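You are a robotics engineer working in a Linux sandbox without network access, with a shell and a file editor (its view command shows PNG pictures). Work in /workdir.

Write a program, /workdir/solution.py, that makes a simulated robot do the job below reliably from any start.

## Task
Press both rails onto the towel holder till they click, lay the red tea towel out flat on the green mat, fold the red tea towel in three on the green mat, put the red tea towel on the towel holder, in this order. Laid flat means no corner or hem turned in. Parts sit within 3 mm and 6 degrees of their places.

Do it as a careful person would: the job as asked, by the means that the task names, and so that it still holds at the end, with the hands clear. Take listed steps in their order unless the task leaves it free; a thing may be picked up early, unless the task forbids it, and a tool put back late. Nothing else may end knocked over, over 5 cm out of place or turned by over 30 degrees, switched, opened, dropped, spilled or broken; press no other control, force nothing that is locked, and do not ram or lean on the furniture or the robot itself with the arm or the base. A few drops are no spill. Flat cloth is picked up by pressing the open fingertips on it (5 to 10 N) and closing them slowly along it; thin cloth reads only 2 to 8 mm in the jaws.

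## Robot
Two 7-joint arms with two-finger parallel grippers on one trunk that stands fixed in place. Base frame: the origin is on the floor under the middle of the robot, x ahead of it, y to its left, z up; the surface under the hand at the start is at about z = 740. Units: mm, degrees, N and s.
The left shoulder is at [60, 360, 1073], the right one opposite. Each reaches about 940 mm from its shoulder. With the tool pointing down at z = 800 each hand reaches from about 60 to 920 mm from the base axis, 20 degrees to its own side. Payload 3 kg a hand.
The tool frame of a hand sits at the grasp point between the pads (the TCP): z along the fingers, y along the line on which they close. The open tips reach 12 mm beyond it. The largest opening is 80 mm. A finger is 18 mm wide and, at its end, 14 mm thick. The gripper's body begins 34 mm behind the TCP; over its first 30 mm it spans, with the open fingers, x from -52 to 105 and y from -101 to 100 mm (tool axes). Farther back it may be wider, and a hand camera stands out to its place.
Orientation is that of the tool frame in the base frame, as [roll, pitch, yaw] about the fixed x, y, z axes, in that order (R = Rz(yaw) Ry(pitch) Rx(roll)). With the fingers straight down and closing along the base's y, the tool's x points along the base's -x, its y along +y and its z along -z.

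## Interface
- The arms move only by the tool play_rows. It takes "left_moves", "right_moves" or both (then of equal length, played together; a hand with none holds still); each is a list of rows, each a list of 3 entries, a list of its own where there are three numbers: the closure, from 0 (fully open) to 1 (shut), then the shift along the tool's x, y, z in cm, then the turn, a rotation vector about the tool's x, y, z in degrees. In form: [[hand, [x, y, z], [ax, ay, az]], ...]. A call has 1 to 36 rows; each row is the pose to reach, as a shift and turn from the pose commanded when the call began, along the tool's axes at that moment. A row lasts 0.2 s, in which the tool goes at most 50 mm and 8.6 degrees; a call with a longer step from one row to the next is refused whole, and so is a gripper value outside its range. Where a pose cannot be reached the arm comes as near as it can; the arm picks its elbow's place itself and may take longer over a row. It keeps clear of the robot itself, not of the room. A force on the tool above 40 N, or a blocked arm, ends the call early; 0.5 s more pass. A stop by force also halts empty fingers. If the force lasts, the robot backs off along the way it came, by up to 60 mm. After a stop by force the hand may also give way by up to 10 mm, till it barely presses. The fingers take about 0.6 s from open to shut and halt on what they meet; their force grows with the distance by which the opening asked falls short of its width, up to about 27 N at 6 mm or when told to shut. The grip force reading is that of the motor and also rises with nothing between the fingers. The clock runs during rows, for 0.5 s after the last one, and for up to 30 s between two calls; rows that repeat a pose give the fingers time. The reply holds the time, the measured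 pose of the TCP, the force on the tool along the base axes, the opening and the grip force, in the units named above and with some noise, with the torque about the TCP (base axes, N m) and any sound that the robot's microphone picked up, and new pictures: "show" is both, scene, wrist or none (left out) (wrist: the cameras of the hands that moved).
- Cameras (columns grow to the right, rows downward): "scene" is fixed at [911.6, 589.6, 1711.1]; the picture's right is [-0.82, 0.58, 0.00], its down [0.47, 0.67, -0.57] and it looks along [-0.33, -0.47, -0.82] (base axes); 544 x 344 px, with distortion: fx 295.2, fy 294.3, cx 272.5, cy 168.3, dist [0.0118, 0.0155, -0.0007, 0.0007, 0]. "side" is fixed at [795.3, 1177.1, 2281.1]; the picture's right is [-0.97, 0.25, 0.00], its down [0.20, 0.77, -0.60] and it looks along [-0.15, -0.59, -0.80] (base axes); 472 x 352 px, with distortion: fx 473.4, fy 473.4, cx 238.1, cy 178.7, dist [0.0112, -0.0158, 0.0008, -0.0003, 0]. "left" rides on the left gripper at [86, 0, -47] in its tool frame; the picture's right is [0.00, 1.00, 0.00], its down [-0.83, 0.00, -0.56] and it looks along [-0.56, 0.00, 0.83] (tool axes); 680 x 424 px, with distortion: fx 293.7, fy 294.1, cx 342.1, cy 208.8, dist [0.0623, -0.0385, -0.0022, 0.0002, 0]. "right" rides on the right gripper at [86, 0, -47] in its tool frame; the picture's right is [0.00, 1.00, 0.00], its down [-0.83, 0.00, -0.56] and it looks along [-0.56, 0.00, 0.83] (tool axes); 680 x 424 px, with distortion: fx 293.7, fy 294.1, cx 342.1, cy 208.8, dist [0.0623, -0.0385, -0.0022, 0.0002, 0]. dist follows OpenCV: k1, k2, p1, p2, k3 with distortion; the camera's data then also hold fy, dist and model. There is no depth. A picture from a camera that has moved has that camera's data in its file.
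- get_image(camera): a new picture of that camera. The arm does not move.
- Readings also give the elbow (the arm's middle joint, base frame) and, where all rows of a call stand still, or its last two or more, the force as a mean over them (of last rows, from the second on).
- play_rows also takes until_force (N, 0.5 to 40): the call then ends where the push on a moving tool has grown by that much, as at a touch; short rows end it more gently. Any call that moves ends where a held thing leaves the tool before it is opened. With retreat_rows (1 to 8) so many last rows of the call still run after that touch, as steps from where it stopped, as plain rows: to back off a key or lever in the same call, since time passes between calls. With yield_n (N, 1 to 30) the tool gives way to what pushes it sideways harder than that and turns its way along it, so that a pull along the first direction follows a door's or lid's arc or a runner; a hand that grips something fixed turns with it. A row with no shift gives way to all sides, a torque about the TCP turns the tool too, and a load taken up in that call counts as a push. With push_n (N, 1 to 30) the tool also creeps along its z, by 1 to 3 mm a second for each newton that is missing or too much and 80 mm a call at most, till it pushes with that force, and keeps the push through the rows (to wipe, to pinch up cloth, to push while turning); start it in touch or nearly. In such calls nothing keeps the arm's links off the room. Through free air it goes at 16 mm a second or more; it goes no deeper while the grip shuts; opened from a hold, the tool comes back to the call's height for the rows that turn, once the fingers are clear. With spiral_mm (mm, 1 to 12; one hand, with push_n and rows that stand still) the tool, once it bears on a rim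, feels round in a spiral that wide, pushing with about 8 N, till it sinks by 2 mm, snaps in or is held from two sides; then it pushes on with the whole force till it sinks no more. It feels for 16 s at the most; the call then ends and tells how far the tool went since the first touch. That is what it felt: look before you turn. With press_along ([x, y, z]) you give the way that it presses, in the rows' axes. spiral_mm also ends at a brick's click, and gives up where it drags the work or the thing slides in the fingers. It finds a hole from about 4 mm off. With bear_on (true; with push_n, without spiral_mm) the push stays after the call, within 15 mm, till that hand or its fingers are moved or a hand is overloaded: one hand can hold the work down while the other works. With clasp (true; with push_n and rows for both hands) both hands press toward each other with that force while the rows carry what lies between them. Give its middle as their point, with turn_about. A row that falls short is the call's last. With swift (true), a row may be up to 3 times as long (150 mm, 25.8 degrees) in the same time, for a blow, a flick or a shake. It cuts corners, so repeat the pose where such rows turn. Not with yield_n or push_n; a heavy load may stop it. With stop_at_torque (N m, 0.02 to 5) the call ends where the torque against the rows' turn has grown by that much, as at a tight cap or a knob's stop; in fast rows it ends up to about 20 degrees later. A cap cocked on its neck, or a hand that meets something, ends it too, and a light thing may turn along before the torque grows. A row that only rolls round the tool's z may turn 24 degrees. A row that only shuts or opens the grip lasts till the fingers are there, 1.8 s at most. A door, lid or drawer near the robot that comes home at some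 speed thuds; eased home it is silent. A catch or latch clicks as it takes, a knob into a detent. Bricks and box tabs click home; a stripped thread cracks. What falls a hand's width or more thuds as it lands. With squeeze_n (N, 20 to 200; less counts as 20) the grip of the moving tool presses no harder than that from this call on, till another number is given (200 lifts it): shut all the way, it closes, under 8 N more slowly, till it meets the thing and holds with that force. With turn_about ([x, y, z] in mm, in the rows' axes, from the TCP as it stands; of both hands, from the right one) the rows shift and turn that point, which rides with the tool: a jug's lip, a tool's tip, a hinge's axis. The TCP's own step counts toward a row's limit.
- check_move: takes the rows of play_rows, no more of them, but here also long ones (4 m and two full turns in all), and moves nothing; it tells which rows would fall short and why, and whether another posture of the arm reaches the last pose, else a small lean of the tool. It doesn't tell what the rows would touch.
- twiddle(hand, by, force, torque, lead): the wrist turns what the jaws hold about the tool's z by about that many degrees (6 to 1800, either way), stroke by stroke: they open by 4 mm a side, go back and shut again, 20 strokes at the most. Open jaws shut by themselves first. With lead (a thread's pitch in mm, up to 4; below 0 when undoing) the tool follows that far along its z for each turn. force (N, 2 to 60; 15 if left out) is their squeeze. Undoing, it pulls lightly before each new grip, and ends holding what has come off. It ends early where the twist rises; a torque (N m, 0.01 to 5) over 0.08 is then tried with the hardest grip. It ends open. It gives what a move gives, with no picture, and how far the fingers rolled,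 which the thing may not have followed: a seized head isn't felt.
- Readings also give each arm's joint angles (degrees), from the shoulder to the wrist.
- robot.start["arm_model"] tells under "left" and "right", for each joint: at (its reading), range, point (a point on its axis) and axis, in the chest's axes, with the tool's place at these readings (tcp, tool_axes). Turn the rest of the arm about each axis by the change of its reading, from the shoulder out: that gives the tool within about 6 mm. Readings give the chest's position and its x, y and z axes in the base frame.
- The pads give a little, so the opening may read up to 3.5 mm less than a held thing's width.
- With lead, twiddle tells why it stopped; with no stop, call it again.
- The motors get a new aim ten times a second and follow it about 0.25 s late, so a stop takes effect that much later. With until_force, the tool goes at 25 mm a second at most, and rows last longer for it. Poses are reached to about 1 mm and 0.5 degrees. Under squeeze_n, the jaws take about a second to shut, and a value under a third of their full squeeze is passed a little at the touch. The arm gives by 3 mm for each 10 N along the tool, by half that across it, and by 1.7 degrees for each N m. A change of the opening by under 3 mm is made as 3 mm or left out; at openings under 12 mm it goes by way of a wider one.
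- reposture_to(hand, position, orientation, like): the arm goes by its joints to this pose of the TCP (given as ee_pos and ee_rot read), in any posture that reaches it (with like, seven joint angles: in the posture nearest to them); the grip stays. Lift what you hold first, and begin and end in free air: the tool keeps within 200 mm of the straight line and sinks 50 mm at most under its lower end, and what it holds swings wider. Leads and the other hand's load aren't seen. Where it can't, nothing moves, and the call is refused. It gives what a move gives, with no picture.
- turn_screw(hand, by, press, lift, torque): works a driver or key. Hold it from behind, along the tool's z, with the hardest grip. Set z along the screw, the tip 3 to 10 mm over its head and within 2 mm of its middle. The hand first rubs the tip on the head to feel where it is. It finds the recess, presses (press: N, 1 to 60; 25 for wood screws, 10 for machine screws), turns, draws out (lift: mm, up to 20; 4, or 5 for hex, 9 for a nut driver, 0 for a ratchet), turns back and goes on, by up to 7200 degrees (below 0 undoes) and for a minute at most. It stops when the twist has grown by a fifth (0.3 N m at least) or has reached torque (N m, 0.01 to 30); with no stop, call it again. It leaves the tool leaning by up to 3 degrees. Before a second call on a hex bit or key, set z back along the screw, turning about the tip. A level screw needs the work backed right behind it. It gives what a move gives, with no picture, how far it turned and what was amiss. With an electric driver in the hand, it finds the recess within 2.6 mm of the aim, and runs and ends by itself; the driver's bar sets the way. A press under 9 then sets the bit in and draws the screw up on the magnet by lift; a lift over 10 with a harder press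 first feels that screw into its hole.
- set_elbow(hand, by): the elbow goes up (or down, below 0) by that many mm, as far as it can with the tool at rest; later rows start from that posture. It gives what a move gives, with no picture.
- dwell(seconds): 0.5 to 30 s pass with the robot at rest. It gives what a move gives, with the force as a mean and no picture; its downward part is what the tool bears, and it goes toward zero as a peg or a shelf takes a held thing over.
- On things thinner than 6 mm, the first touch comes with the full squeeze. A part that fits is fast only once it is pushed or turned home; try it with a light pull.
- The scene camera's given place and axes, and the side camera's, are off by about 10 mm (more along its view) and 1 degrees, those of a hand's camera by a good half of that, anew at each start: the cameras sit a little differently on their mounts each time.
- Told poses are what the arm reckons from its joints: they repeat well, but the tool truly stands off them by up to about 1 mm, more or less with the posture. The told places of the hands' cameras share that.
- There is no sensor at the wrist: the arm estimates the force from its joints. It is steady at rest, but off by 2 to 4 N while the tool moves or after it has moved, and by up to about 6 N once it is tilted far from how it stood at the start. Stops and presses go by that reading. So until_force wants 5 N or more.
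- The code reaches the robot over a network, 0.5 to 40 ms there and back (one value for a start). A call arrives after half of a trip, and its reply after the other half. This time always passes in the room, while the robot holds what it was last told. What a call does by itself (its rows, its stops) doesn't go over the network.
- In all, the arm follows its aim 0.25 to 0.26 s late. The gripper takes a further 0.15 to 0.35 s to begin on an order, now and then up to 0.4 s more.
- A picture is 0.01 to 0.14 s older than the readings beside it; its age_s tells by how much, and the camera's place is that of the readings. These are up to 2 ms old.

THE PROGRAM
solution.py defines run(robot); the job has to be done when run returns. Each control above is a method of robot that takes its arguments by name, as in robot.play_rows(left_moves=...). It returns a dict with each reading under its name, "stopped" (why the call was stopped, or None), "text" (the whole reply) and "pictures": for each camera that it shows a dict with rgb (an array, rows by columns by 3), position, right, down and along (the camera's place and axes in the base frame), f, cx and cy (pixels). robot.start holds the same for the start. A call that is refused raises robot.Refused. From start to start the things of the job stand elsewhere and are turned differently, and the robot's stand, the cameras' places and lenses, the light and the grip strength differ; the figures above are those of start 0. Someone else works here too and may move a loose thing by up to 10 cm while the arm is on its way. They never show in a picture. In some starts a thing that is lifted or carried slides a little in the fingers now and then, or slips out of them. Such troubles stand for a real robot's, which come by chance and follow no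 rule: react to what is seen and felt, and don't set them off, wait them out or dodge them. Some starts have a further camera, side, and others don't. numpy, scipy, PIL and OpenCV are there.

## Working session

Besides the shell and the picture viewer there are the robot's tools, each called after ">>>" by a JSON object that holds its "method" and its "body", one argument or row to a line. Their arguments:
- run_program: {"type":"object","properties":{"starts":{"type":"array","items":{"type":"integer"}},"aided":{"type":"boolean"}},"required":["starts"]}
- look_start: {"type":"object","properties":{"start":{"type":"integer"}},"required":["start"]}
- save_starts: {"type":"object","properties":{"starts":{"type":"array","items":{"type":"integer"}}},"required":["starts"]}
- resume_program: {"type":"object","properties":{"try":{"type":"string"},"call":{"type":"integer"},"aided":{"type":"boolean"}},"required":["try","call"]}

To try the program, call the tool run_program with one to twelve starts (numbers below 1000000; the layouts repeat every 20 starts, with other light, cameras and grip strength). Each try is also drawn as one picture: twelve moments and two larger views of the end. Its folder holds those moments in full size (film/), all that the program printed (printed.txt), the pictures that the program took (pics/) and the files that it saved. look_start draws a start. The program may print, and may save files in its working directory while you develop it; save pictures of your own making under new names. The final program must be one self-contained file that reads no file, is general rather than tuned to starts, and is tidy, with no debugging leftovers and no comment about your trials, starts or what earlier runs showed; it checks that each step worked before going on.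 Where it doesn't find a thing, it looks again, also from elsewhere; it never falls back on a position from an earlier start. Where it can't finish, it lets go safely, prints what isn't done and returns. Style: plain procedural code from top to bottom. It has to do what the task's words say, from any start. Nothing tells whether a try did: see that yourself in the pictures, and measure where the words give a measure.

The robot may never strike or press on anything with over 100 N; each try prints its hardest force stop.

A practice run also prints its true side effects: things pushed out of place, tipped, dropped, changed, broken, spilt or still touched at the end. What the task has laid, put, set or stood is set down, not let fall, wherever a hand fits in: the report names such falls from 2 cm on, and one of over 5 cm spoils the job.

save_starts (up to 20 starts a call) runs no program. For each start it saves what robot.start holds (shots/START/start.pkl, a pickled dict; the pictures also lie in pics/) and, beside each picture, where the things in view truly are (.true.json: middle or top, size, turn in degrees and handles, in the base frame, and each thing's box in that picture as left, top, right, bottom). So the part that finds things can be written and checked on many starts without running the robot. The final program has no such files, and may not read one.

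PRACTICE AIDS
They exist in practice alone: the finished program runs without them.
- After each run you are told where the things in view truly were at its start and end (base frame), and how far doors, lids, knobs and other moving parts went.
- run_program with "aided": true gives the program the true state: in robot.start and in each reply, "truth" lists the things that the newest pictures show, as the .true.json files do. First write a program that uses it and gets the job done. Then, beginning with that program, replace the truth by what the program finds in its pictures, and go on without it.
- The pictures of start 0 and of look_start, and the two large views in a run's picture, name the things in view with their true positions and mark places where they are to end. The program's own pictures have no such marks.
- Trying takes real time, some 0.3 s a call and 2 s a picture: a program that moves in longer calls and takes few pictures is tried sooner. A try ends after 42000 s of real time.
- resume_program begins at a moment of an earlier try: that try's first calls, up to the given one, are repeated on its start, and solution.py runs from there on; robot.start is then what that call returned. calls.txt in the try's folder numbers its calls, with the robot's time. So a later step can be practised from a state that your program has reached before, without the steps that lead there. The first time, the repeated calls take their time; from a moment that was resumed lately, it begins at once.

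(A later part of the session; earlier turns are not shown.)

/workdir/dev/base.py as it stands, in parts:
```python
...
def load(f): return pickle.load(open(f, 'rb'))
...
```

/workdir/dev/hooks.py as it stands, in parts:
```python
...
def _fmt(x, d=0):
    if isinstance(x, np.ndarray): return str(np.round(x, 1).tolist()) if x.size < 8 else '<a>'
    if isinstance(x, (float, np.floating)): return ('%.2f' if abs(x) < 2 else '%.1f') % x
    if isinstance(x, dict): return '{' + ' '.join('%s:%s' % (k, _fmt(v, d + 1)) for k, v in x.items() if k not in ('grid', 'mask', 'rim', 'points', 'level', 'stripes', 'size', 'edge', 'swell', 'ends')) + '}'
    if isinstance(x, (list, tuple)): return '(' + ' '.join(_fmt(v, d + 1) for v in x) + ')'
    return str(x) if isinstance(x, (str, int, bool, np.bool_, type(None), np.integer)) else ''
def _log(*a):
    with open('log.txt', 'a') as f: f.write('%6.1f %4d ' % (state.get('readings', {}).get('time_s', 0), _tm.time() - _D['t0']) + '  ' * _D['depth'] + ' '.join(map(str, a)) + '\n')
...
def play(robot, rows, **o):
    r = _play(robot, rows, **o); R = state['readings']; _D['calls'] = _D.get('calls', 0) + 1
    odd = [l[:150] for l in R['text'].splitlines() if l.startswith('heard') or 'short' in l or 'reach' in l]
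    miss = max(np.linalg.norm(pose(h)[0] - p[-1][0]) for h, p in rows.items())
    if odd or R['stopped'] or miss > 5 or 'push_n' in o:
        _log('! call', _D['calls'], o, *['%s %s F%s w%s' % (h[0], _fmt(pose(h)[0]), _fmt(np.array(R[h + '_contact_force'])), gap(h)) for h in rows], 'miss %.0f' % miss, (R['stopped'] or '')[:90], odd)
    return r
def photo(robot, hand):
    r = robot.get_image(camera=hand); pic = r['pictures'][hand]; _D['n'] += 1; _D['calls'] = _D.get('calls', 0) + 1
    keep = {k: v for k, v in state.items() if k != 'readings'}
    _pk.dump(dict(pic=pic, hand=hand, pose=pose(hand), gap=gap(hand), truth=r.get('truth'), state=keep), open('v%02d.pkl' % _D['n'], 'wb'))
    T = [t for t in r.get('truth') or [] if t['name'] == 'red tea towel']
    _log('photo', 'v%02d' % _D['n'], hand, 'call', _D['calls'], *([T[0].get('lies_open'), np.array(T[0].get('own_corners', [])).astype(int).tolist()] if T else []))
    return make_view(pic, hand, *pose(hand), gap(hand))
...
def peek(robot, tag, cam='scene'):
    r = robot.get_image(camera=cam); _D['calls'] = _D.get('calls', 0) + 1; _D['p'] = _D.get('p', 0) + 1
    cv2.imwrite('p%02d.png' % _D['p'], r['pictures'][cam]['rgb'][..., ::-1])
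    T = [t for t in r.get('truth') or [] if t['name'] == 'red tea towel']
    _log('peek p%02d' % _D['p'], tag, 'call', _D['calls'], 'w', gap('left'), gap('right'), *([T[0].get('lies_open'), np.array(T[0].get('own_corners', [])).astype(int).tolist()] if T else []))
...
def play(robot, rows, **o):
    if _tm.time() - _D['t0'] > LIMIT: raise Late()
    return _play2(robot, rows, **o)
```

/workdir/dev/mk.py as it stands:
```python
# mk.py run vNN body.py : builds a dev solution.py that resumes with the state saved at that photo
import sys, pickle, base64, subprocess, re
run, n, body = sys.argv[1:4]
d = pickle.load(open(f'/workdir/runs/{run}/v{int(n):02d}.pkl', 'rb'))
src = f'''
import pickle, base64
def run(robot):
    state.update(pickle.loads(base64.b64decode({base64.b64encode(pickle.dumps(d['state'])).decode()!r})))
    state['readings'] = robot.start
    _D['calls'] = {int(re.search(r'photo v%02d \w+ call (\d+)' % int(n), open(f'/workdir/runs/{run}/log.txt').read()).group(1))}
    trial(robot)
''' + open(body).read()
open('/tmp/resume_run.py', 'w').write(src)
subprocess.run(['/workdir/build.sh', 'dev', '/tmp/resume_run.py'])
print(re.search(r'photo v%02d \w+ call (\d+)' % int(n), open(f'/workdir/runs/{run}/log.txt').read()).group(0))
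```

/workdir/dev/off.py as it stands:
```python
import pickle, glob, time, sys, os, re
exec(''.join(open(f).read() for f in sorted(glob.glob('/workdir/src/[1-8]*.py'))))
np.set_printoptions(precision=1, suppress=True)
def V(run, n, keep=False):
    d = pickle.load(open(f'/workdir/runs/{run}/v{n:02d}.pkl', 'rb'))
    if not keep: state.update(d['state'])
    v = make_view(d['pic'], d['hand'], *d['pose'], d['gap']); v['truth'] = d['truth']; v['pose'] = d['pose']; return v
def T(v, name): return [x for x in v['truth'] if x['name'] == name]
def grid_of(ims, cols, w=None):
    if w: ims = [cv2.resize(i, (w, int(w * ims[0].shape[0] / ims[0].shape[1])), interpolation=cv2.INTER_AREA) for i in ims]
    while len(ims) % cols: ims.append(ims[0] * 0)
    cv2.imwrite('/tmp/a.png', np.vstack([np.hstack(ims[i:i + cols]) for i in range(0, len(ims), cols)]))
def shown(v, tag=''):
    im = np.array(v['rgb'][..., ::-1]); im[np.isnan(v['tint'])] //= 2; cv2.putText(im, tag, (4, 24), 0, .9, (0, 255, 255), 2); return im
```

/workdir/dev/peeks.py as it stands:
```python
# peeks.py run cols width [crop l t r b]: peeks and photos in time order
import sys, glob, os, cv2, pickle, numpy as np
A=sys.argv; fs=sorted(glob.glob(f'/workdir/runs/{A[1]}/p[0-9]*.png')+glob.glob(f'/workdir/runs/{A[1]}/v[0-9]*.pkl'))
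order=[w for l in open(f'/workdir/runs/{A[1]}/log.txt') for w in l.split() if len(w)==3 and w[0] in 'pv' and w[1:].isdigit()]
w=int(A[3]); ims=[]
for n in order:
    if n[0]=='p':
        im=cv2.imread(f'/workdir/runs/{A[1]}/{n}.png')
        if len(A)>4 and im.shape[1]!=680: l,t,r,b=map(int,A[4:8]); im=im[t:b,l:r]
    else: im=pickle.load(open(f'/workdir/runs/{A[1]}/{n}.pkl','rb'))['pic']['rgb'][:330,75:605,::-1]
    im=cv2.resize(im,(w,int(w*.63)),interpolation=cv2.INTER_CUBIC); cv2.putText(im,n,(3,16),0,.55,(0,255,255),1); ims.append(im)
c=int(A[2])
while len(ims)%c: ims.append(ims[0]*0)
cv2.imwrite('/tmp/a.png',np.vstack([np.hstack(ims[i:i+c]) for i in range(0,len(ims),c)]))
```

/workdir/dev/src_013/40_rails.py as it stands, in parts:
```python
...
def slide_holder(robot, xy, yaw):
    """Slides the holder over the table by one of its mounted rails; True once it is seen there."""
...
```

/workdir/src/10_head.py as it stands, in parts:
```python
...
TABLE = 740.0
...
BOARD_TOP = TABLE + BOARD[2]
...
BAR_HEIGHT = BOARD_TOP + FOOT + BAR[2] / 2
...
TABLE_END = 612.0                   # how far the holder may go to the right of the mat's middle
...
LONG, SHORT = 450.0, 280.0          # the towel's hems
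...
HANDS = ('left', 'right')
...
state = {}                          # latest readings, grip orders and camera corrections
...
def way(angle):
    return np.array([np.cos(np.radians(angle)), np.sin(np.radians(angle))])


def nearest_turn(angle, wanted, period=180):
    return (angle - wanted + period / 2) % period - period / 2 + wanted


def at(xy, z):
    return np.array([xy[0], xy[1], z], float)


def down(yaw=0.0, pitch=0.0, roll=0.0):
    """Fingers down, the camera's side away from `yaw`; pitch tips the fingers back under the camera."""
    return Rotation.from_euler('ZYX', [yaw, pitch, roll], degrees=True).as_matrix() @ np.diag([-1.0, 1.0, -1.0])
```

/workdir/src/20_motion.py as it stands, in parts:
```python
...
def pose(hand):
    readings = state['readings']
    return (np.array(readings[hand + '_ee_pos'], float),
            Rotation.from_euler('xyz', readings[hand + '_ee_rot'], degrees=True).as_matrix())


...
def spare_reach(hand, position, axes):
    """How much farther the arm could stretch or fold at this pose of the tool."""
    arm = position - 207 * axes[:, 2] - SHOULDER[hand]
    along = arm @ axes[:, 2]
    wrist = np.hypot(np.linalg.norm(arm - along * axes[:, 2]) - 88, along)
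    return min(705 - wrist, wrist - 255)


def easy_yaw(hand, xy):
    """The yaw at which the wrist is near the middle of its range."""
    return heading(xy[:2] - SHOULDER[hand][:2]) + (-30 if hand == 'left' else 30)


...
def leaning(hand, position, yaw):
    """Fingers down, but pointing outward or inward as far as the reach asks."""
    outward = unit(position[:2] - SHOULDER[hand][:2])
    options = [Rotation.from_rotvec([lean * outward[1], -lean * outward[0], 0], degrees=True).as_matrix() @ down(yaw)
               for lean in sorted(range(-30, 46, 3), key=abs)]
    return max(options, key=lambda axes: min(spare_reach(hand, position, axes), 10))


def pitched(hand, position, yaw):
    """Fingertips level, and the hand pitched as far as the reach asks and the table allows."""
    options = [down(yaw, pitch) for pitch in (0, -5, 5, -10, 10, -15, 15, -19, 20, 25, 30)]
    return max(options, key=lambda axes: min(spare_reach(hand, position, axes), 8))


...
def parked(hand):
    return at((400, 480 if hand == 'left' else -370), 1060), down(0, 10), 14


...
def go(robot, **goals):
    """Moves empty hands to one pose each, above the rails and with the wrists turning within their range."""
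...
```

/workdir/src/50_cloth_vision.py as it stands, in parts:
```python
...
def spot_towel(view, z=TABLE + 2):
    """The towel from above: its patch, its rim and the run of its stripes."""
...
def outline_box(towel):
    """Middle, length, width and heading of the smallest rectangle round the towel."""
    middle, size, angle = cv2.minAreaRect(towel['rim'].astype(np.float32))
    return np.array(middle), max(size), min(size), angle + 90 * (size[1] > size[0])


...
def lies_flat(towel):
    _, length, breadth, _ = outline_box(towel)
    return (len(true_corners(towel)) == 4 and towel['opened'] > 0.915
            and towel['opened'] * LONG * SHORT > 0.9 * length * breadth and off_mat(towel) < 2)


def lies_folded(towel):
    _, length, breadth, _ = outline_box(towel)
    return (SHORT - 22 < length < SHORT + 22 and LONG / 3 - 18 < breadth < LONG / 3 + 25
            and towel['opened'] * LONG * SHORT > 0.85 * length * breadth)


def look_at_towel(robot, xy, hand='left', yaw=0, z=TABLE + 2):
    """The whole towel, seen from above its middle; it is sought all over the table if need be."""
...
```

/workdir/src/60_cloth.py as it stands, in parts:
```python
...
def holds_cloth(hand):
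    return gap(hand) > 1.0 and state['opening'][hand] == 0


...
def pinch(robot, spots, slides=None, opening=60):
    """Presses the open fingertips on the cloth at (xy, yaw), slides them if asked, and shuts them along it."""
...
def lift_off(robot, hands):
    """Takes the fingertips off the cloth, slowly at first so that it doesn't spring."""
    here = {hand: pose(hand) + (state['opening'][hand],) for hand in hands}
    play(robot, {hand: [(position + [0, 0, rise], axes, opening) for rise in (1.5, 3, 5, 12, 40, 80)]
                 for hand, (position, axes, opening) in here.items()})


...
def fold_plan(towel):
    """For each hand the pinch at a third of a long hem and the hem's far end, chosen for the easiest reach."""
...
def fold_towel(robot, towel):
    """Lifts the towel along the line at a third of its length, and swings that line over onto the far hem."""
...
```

```bash
cd /workdir; grep -v -E "> (choose|pinch|lay_by|look|lies)" runs/016_start14/log.txt | cut -c1-230 | head -60; python3 dev/peeks.py 016_start14 2 700
```

```text
 154.0    0 photo v01 left call 82 0.73 [[671, 168, 750], [499, 124, 742], [519, -211, 751], [695, -201, 742]]
 154.0    1 < choose_hem {length:450.0 span:393.6 inward:[-1.0, -0.1] clean:False exposed:1.00 grips:{left:{xy:[663.0, 148.4] yaw:3.2 turn:0.00 away:[0.1, -1.0]} right:{xy:[682.5, -159.1] yaw:-2.3 turn:0.00 away:[0.0, 1.0]}}} w 14
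 166.4  115     ! call 85 {'push_n': 8} l [665.9, 120.0, 754.8] F[0.4, -0.3, 7.7] w3.0 r [685.1, -129.8, 754.5] F[1.7, 0.9, 7.9] w3.5 miss 2  []
 167.4  128   < pinch True w 3.0 3.5
 167.4  128   > hang_and_lay ({left:0.00 right:0.00} 180 270 [750.0, -90.1] 1.00)
 172.2  191     ! call 88 {'until_force': 5} l [410.2, 43.5, 1059.8] F[0.5, -3.0, -1.6] w3.0 r [409.0, -223.9, 1059.6] F[2.5, 3.3, 0.7] w3.5 miss 46 stopped in row 4 (left hand): the force on the tool changed by as much as was ask
 172.2  191     stretched False 134
 175.8  236   < hang_and_lay True w 2.8 3.5
 175.8  236   > smooth_out ({left:[0.0, 1.0] right:[0.0, -1.0]})
 182.7  318     ! call 90 {'push_n': 5} l [748.9, 70.4, 754.7] F[0.6, -5.5, 4.8] w61.8 r [749.7, -254.1, 754.6] F[1.0, 2.2, 4.3] w62.0 miss 3  []
 184.6  333   < smooth_out None w 62.5 62.0
 184.6  333 < lay_by_hem [750.0, -90.1] w 62.5 62.0
 187.7  344   photo v02 left call 93 0.92 [[759, 96, 749], [511, 141, 741], [514, -298, 741], [780, -277, 743]]
 187.7  344 < look_at_towel {xy:[627.8, -82.2] opened:0.86 cut_off:False} w 13.8 14.2
 187.7  344 < lies_flat False w 13.8 14.2
 187.7  344 < choose_hem {length:450.0 span:435.9 inward:[1.0, 0.0] clean:True exposed:1.00 grips:{left:{xy:[510.0, 98.9] yaw:-13.7 turn:0.00 away:[-0.2, -1.0]} right:{xy:[519.0, -250.6] yaw:9.5 turn:0.00 away:[-0.2, 1.0]}}} w 13.
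 198.3  439     ! call 96 {'push_n': 8} l [504.2, 72.1, 753.9] F[-0.8, 1.8, 8.5] w3.0 r [515.0, -222.7, 754.3] F[0.5, -1.3, 4.8] w3.0 miss 1  []
 199.3  453   < pinch True w 3.0 2.8
 199.3  453   > hang_and_lay ({left:0.00 right:0.00} 180 270 [490.0, -105.1] -1.00)
 204.8  527     ! call 99 {'until_force': 5} l [829.4, 58.1, 1060.0] F[0.9, -2.4, -0.7] w3.0 r [830.5, -267.8, 1059.7] F[1.4, 1.9, -0.1] w3.0 miss 17 stopped in row 6 (left hand): the force on the tool changed by as much as was as
 204.8  527     stretched False 163
 208.3  578   < hang_and_lay True w 3.0 2.8
 208.3  578   > smooth_out ({left:[0.0, 1.0] right:[0.0, -1.0]})
 215.9  632     ! call 101 {'push_n': 5} l [488.1, 89.4, 754.3] F[0.6, -0.1, 2.0] w63.0 r [491.2, -298.5, 754.0] F[0.8, 1.5, 3.7] w63.2 miss 4  []
 217.7  643   < smooth_out None w 62.8 63.0
 217.7  643 < lay_by_hem [490.0, -105.1] w 62.8 63.0
 220.4  651   photo v03 left call 104 0.97 [[746, 112, 742], [475, 105, 741], [487, -303, 741], [749, -326, 743]]
 220.4  651 < look_at_towel {xy:[613.6, -109.2] opened:0.91 cut_off:False} w 14.2 14.5
 220.4  651 < lies_flat False w 14.2 14.5
 220.4  651 < choose_hem {length:450.0 span:433.3 inward:[-1.0, 0.0] clean:True exposed:1.00 grips:{left:{xy:[730.5, 65.9] yaw:-0.84 turn:0.00 away:[-0.0, -1.0]} right:{xy:[729.0, -277.6] yaw:-15.6 turn:0.00 away:[0.3, 1.0]}}} w 1
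 231.6  705     ! call 107 {'push_n': 8} l [731.4, 38.3, 753.7] F[1.4, -0.3, 6.7] w3.0 r [737.4, -250.8, 754.3] F[0.2, -2.0, 8.5] w3.0 miss 2  []
 232.5  711     ! call 108 {} l [729.7, 38.5, 760.3] F[2.3, 1.1, -1.4] w3.0 r [736.2, -250.8, 762.4] F[0.8, -1.1, 2.0] w3.0 miss 6  []
 232.5  711   < pinch True w 3.0 3.0
 232.5  711   > hang_and_lay ({left:0.00 right:0.00} 180 270 [750.0, -105.1] 1.00)
 237.9  749     ! call 110 {'until_force': 5} l [410.1, 57.3, 1060.3] F[1.7, -3.9, -1.9] w3.0 r [410.9, -266.4, 1060.7] F[1.7, 1.9, 0.5] w3.0 miss 19 stopped in row 5 (left hand): the force on the tool changed by as much as was as
 237.9  749     stretched False 162
 241.4  777   < hang_and_lay True w 3.0 3.0
 241.4  777   > smooth_out ({left:[0.0, 1.0] right:[0.0, -1.0]})
 248.4  825     ! call 112 {'push_n': 5} l [750.8, 89.1, 754.1] F[0.1, -0.5, 3.2] w62.0 r [748.7, -298.9, 754.3] F[-0.9, 1.3, 6.2] w62.0 miss 2  []
 250.8  836   < smooth_out None w 62.0 62.0
 250.8  836 < lay_by_hem [750.0, -105.1] w 62.0 62.0
 253.8  843   photo v04 left call 115 0.98 [[763, 105, 741], [493, 92, 741], [510, -350, 741], [783, -335, 744]]
 253.8  843 < look_at_towel {xy:[632.0, -124.1] opened:0.93 cut_off:False} w 13.5 14.0
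 253.8  843 < lies_flat True w 13.5 14.0
```

View /tmp/a.png

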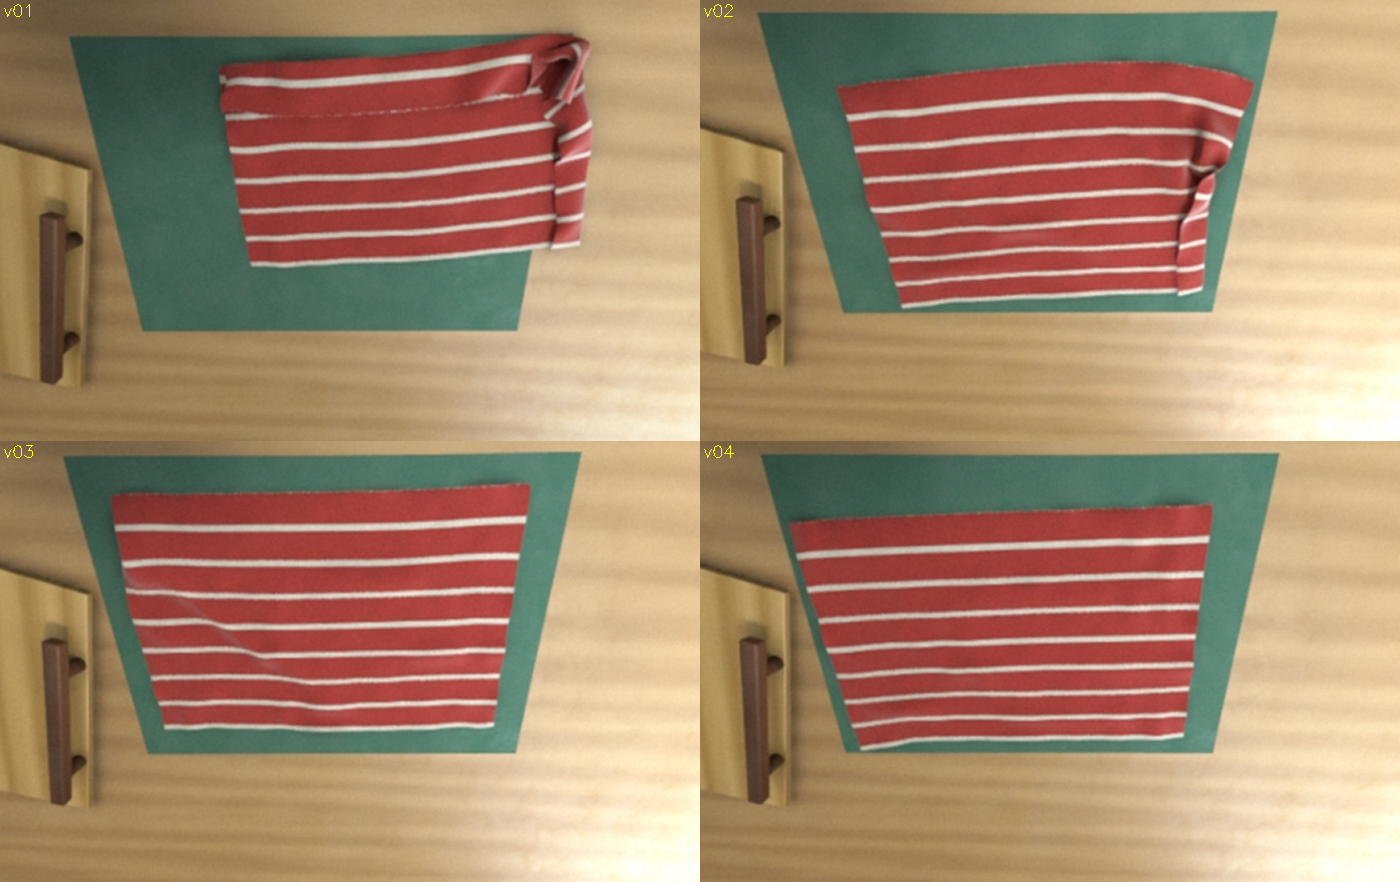

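```bash
cd /workdir; ls shots | head -30 | tr '\n' ' '; ls shots/0 shots/0/pics; cat > /tmp/t.py <<'EOF'
exec(open('/workdir/dev/off.py').read())
import json
for n in range(20):
    th={}
    for f in glob.glob(f'/workdir/shots/{n}/**/*.true.json', recursive=True):
        d=json.load(open(f)); d=d if isinstance(d,list) else d.get('things',d)
        for t in d:
            th.setdefault(t['name'],t)
    if n==0: print({k:list(v) for k,v in th.items()}); print(th['towel holder'])
    m=np.array(th['green mat'].get('top',th['green mat'].get('middle')))[:2]; h=th['towel holder']; hx=np.array(h.get('middle',h.get('top')))[:2]
    yaw=h.get('turn',h.get('turn_deg',h.get('turned')))
    res=[]
    for order in (1,-1):
        best=-999
        for hands in (HANDS,HANDS[::-1]):
            sp=min(spare_reach(hand, at(m+[dx,order*y], z), pitched(hand, at(m+[dx,order*y], z),0)) for hand,dx in zip(hands,(-129,129)) for y,z in ((-75,754),(75,890),(260,760)))
            best=max(best,sp)
        res.append(round(best))
    print(n,m,hx-m,yaw,res)
EOF
python3 /tmp/t.py
```

```text
0 1 10 11 12 13 14 15 16 17 18 19 2 3 4 5 6 7 8 9 shots/0:
pics
start.pkl

shots/0/pics:
000_left.json
000_left.png
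000_left.true.json
000_right.json
000_right.png
000_right.true.json
000_scene.json
000_scene.png
000_scene.true.json
000_side.json
000_side.png
000_side.true.json
{'towel holder': ['name', 'centre', 'size', 'yaw', 'tilt', 'foot_top_z', 'box'], 'side rail': ['name', 'centre', 'size', 'yaw', 'tilt', 'foot_top_z', 'box'], 'red tea towel': ['name', 'centre', 'corners', 'top_z', 'own_corners', 'lies_open', 'box'], 'green mat': ['name', 'top', 'size', 'yaw']}
{'name': 'towel holder', 'centre': [476.0, -335.0, 754.0], 'size': [220.0, 310.0, 28.0], 'yaw': 130.0, 'tilt': 0, 'foot_top_z': [740.0, 768.0], 'box': [184, 85, 262, 146]}Traceback (most recent call last):
  File "/tmp/t.py", line 10, in <module>
    m=np.array(th['green mat'].get('top',th['green mat'].get('middle')))[:2]; h=th['towel holder']; hx=np.array(h.get('middle',h.get('top')))[:2]
                                                                                                       ~~~~~~~~~~~~~~~~~~~~~~~~~~~~~~~~~~~~~~^^^^
IndexError: too many indices for array: array is 0-dimensional, but 1 were indexed
```

```bash
cd /workdir; sed -i "s/h.get('middle',h.get('top'))/h['centre']/; s/yaw=h.get('turn',h.get('turn_deg',h.get('turned')))/yaw=(h['yaw']+90+90)%180-90/" /tmp/t.py; python3 /tmp/t.py | tail -20
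```

```text
0 [470.  -5.] [   6. -330.] 40.0 [73, 80]
1 [620.  45.] [  24. -248.] -39.0 [9, -10]
2 [570. -55.] [ -26. -308.] -89.0 [14, 10]
3 [470.  45.] [ -19. -290.] -6.0 [62, 48]
4 [ 470. -105.] [  33. -332.] -17.0 [26, 13]
5 [520. -55.] [   7. -333.] 86.0 [18, 33]
6 [ 620. -105.] [  -1. -270.] -83.0 [-30, -30]
7 [570.  45.] [  13. -349.] -30.0 [18, 10]
8 [ 620. -105.] [ -19. -277.] -6.0 [-30, -30]
9 [ 470. -105.] [  31. -276.] 19.0 [26, 13]
10 [520. -55.] [  17. -385.] -57.0 [18, 33]
11 [ 470. -105.] [ -14. -345.] 69.0 [26, 13]
12 [470.  45.] [  92. -386.] 56.0 [62, 48]
13 [520.  -5.] [   4. -311.] 75.0 [48, 54]
14 [ 620. -105.] [  73. -291.] -17.0 [-30, -30]
15 [470.  -5.] [ -21. -410.] -4.0 [73, 80]
16 [ 470. -105.] [ -24. -409.] -2.0 [26, 13]
17 [ 470. -105.] [  78. -363.] -82.0 [26, 13]
18 [420. -55.] [  29. -325.] 61.0 [16, 71]
19 [570. -55.] [ 117. -408.] 28.0 [14, 10]
```

```bash
cd /workdir; cat >> src/60_cloth.py <<'EOF'
def carry_plan(towel):
    """Where and at which yaw to pinch an end of the folded towel, and the way and yaw for laying it on the holder."""
    middle, length, _, angle = outline_box(towel)
    board, plans = state['board'], []
    for lead in (angle, angle + 180):
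        for onward in (board['yaw'], board['yaw'] + 180):
            for flip in (0, 180):
                grip = middle + (length / 2 - 12) * way(lead)
                begin, end = (board['xy'] + s * way(onward) for s in (-190, SHORT / 2 - 12))
                yaws = [nearest_turn(course + flip, easy_yaw('right', xy), 360) for course, xy in ((lead, grip), (onward, end))]
                strain = max(abs(yaw - easy_yaw('right', xy)) for yaw, xy in zip(yaws, (grip, end)))
                spare = min(spare_reach('right', at(xy, z), down(0)) for xy, z in ((grip, TABLE + 20), (end, BOARD_TOP + 20)))
                room = min(begin[1], end[1]) - state['mat']['xy'][1] + TABLE_END - 100
                plans.append((3 * min(spare, 10) + 3 * min(room, 0) - max(strain, 90) - 0.05 * abs(yaws[1] - yaws[0]),
                              (grip, yaws[0], way(onward), yaws[1])))
    return max(plans, key=lambda item: item[0])[1]


def carry_stack(robot, towel):
    """Lifts the folded towel by one end and draws it onto the holder between the rails; False if it slipped."""
    grip, yaw, onward, last_yaw = carry_plan(towel)
    go(robot, left=parked('left'))
    if not pinch(robot, {'right': (grip, yaw)}, opening=78):
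        return False
    middle, end = towel['xy'], state['board']['xy'] + (SHORT / 2 - 12) * onward
    top, begin = BAR_HEIGHT + SHORT + 25, end - (SHORT + 35) * onward
    route = [(at((grip + middle) / 2, TABLE + 130), yaw), (at(middle, top), yaw),
             (at((middle + begin) / 2, top), (yaw + last_yaw) / 2), (at(begin, top), last_yaw)]
    travel(robot, step=30, rest=4, right=[(place, leaning('right', place, turn)) for place, turn in route])
    if not holds_cloth('right'):
        return False
    route = [at(begin + 8 * onward, BOARD_TOP + SHORT + 5), at(end - 45 * onward, BOARD_TOP + 45),
             at(end - 12 * onward, BOARD_TOP + 32), at(end, BOARD_TOP + 21)]
    travel(robot, step=25, right=[(place, pitched('right', place, last_yaw)) for place in route])
    if not holds_cloth('right'):
        return False
    play(robot, {'right': [pose('right') + (width,) for width in (0, 0, 40, 78, 78)]}, push_n=4)
    lift_off(robot, ['right'])
    return True


EOF
sed -i "s/towel\['opened'\] > 0.915/towel['opened'] > 0.9/" src/50_cloth_vision.py
cat > /tmp/body.py <<'EOF'
LIMIT = 1800
def trial(robot):
    global travel
    tv = travel
    def travel(robot, *a, **k):
        r = tv(robot, *a, **k)
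        if k.get('step') in (25, 26, 30): peek(robot, 'travel')
        return r
    towel = spot_towel(photo(robot, 'left'))
    _log(_fmt(fold_plan(towel)))
    if not fold_towel(robot, towel): return
    towel = look_at_towel(robot, state['mat']['xy'])
    _log(lies_folded(towel), _fmt(outline_box(towel)))
    edge = towel['rim'][:, 1].min()
    slide_holder(robot, np.array([693., min(-396., edge - 200)]), state['board']['yaw'])
    towel = look_at_towel(robot, towel['xy'])
    _log(_fmt(carry_plan(towel)))
    carry_stack(robot, towel)
    towel = look_at_towel(robot, state['board']['xy'], 'right', 0, BOARD_TOP + 6)
    _log(lies_folded(towel), _fmt(outline_box(towel)))
EOF
python3 dev/mk.py 016_start14 4 /tmp/body.py; tail -3 runs/016_start14/calls.txt | cut -c1-150
```

```text
1270 solution.py
photo v04 left call 115
113 250.8 s play_rows
114 253.8 s play_rows
115 253.8 s get_image
```

>>> {"method": "resume_program", "body": {
  "try": "016_start14",
  "call": 115,
  "aided": true
}}

```text
start 14: the program ran to its end; ended at 267 s after 6 calls; force stops 2, the hardest at 54 N; side effects: none; picture: runs/017_start14/film.png
truly, at the start (base frame, mm): towel holder middle [693.0, -396.0, 754.0], turned -107.0 degrees; side rail middle [682.0, -431.0, 778.0], turned -107.0 degrees; side rail middle [703.0, -362.0, 778.0], turned -107.0 degrees; red tea towel middle [539.0, 270.0, 762.0], its own corners [[579.0, 259.0, 742.0], [608.0, 164.0, 769.0], [431.0, 311.0, 743.0], [599.0, 388.0, 751.0]], 24% lying open; green mat top [620.0, -105.0, 740.0], turned -90.0 degrees; towel holder top [693.0, -396.0, 754.0], turned -107.0 degrees
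truly, at the end (base frame, mm): towel holder middle [694.0, -518.0, 754.0], turned -107.0 degrees; side rail middle [665.0, -614.0, 778.0], turned -107.0 degrees; side rail middle [723.0, -422.0, 778.0], turned -107.0 degrees; red tea towel middle [635.0, -123.0, 742.0], its own corners [[763.0, 105.0, 741.0], [493.0, 92.0, 741.0], [510.0, -350.0, 741.0], [783.0, -335.0, 744.0]], 98% lying open; green mat top [620.0, -105.0, 740.0], turned -90.0 degrees; towel holder top [694.0, -518.0, 754.0], turned -107.0 degrees
```

```bash
cd /workdir; grep -v -E "> (choose|pinch|lay_by|look|lies)" runs/017_start14/log.txt | cut -c1-260 | head -60; python3 dev/peeks.py 017_start14 3 600 40 60 424 300
```

```text
 253.8    0 photo v01 left call 116 0.98 [[763, 105, 741], [493, 92, 741], [510, -350, 741], [783, -335, 744]]
 253.8    1 {left:([515.2, -201.1] [505.3, 91.6]) right:([757.8, -190.4] [745.6, 98.3])}
 253.8    1 > fold_towel ({xy:[631.4, -124.1] opened:0.92 cut_off:False})
 258.6   15     ! call 117 {} l [575.6, -103.2, 1019.1] F[2.3, 4.3, -2.5] w59.8 r [557.2, -293.2, 958.5] F[0.9, -0.2, 0.8] w60.0 miss 250 stopped in row 8 (left hand): the force on the tool passed its limit at 54 N (the readings []
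 263.0   28     ! call 118 {} l [592.1, -92.0, 990.2] F[6.5, 7.0, -4.0] w59.8 r [583.5, -283.9, 929.9] F[0.8, 2.8, 0.3] w60.0 miss 270 stopped in row 3 (left hand): the force on the tool passed its limit at 49 N (the readings []
 265.6   36     ! call 119 {'push_n': 8} l [583.5, -73.2, 972.5] F[3.0, 1.2, -1.1] w0.0 r [581.1, -261.1, 913.9] F[0.0, -2.5, 1.8] w0.0 miss 21  []
 266.5   38   < pinch False w 0.0 0.0
 266.5   38 < fold_towel False w 0.0 0.0
```

View /tmp/a.png

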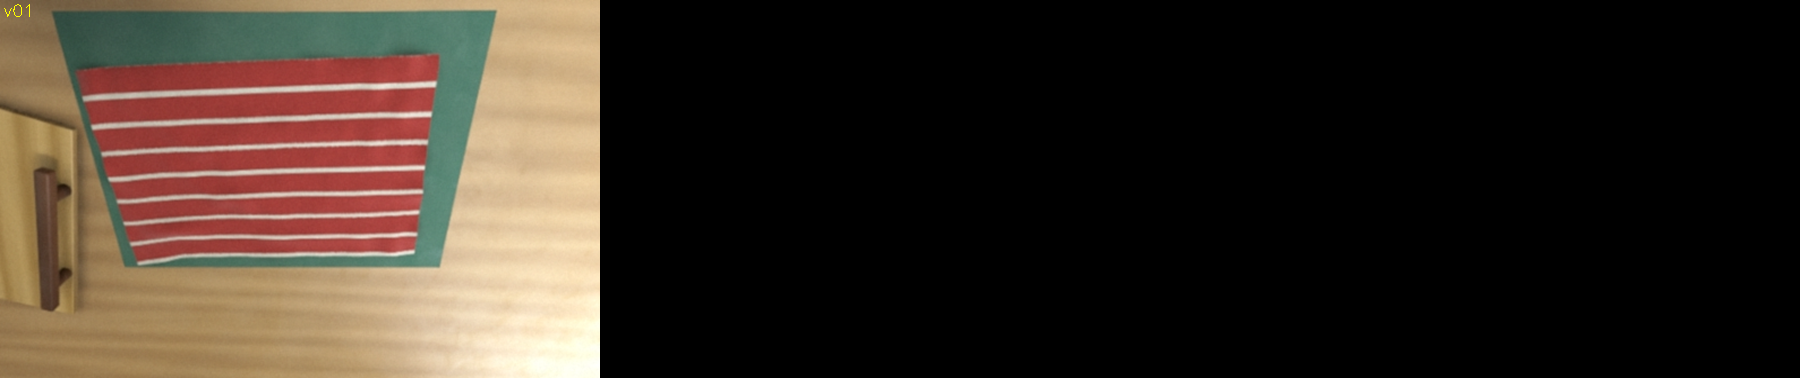

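```bash
cd /workdir; ls runs/017_start14/film; tail -8 runs/017_start14/calls.txt | cut -c1-200; python3 - <<'EOF'
import cv2,glob,numpy as np
fs=sorted(glob.glob('/workdir/runs/017_start14/film/*'))
ims=[cv2.resize(cv2.imread(f),(640,420)) for f in fs[:12:2]]
cv2.imwrite('/tmp/a.png',np.vstack([np.hstack(ims[:3]),np.hstack(ims[3:6])]))
import pickle
d=pickle.load(open('/workdir/shots/0/start.pkl','rb')); print(d['arm_model']['left'])
EOF
```

```text
00_154s.png
01_166s.png
02_176s.png
03_176s.png
04_188s.png
05_198s.png
06_216s.png
07_232s.png
08_248s.png
09_248s.png
10_263s.png
11_267s.png
114 253.8 s play_rows
115 253.8 s get_image
116 253.9 s get_image
117 258.6 s play_rows
118 260.2 s set_elbow
119 263.0 s play_rows
120 265.6 s play_rows
121 266.5 s play_rows
{'at': [4.77, -25.11, 6.63, 140.79, 3.12, 64.14, 9.39], 'range': [[-164.0, 164.0], [-99.0, 99.0], [-164.0, 164.0], [6.0, 174.0], [-164.0, 164.0], [-33.0, 179.0], [-209.0, 119.0]], 'point': [[60.0, 360.0, 0.0], [60.0, 360.0, 0.0], [-73.6, 371.2, 286.1], [-0.5, 355.5, 320.9], [375.2, 288.6, 228.0], [375.2, 288.6, 228.0], [462.2, 274.2, 121.1]], 'axis': [[0.0, 0.0, -1.0], [0.0832, 0.9965, 0.0], [0.4228, -0.0353, -0.9055], [0.1868, 0.9812, 0.049], [-0.8882, 0.1474, 0.4352], [0.1637, 0.9865, -0.0001], [-0.001, 0.0002, 1.0]], 'slides': [False, False, False, False, False, False, False], 'tcp': [462.3, 274.2, 21.1], 'tool_axes': [[-1.0, 0.0005, -0.001], [0.0005, 1.0, -0.0002], [0.001, -0.0002, -1.0]]}
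```

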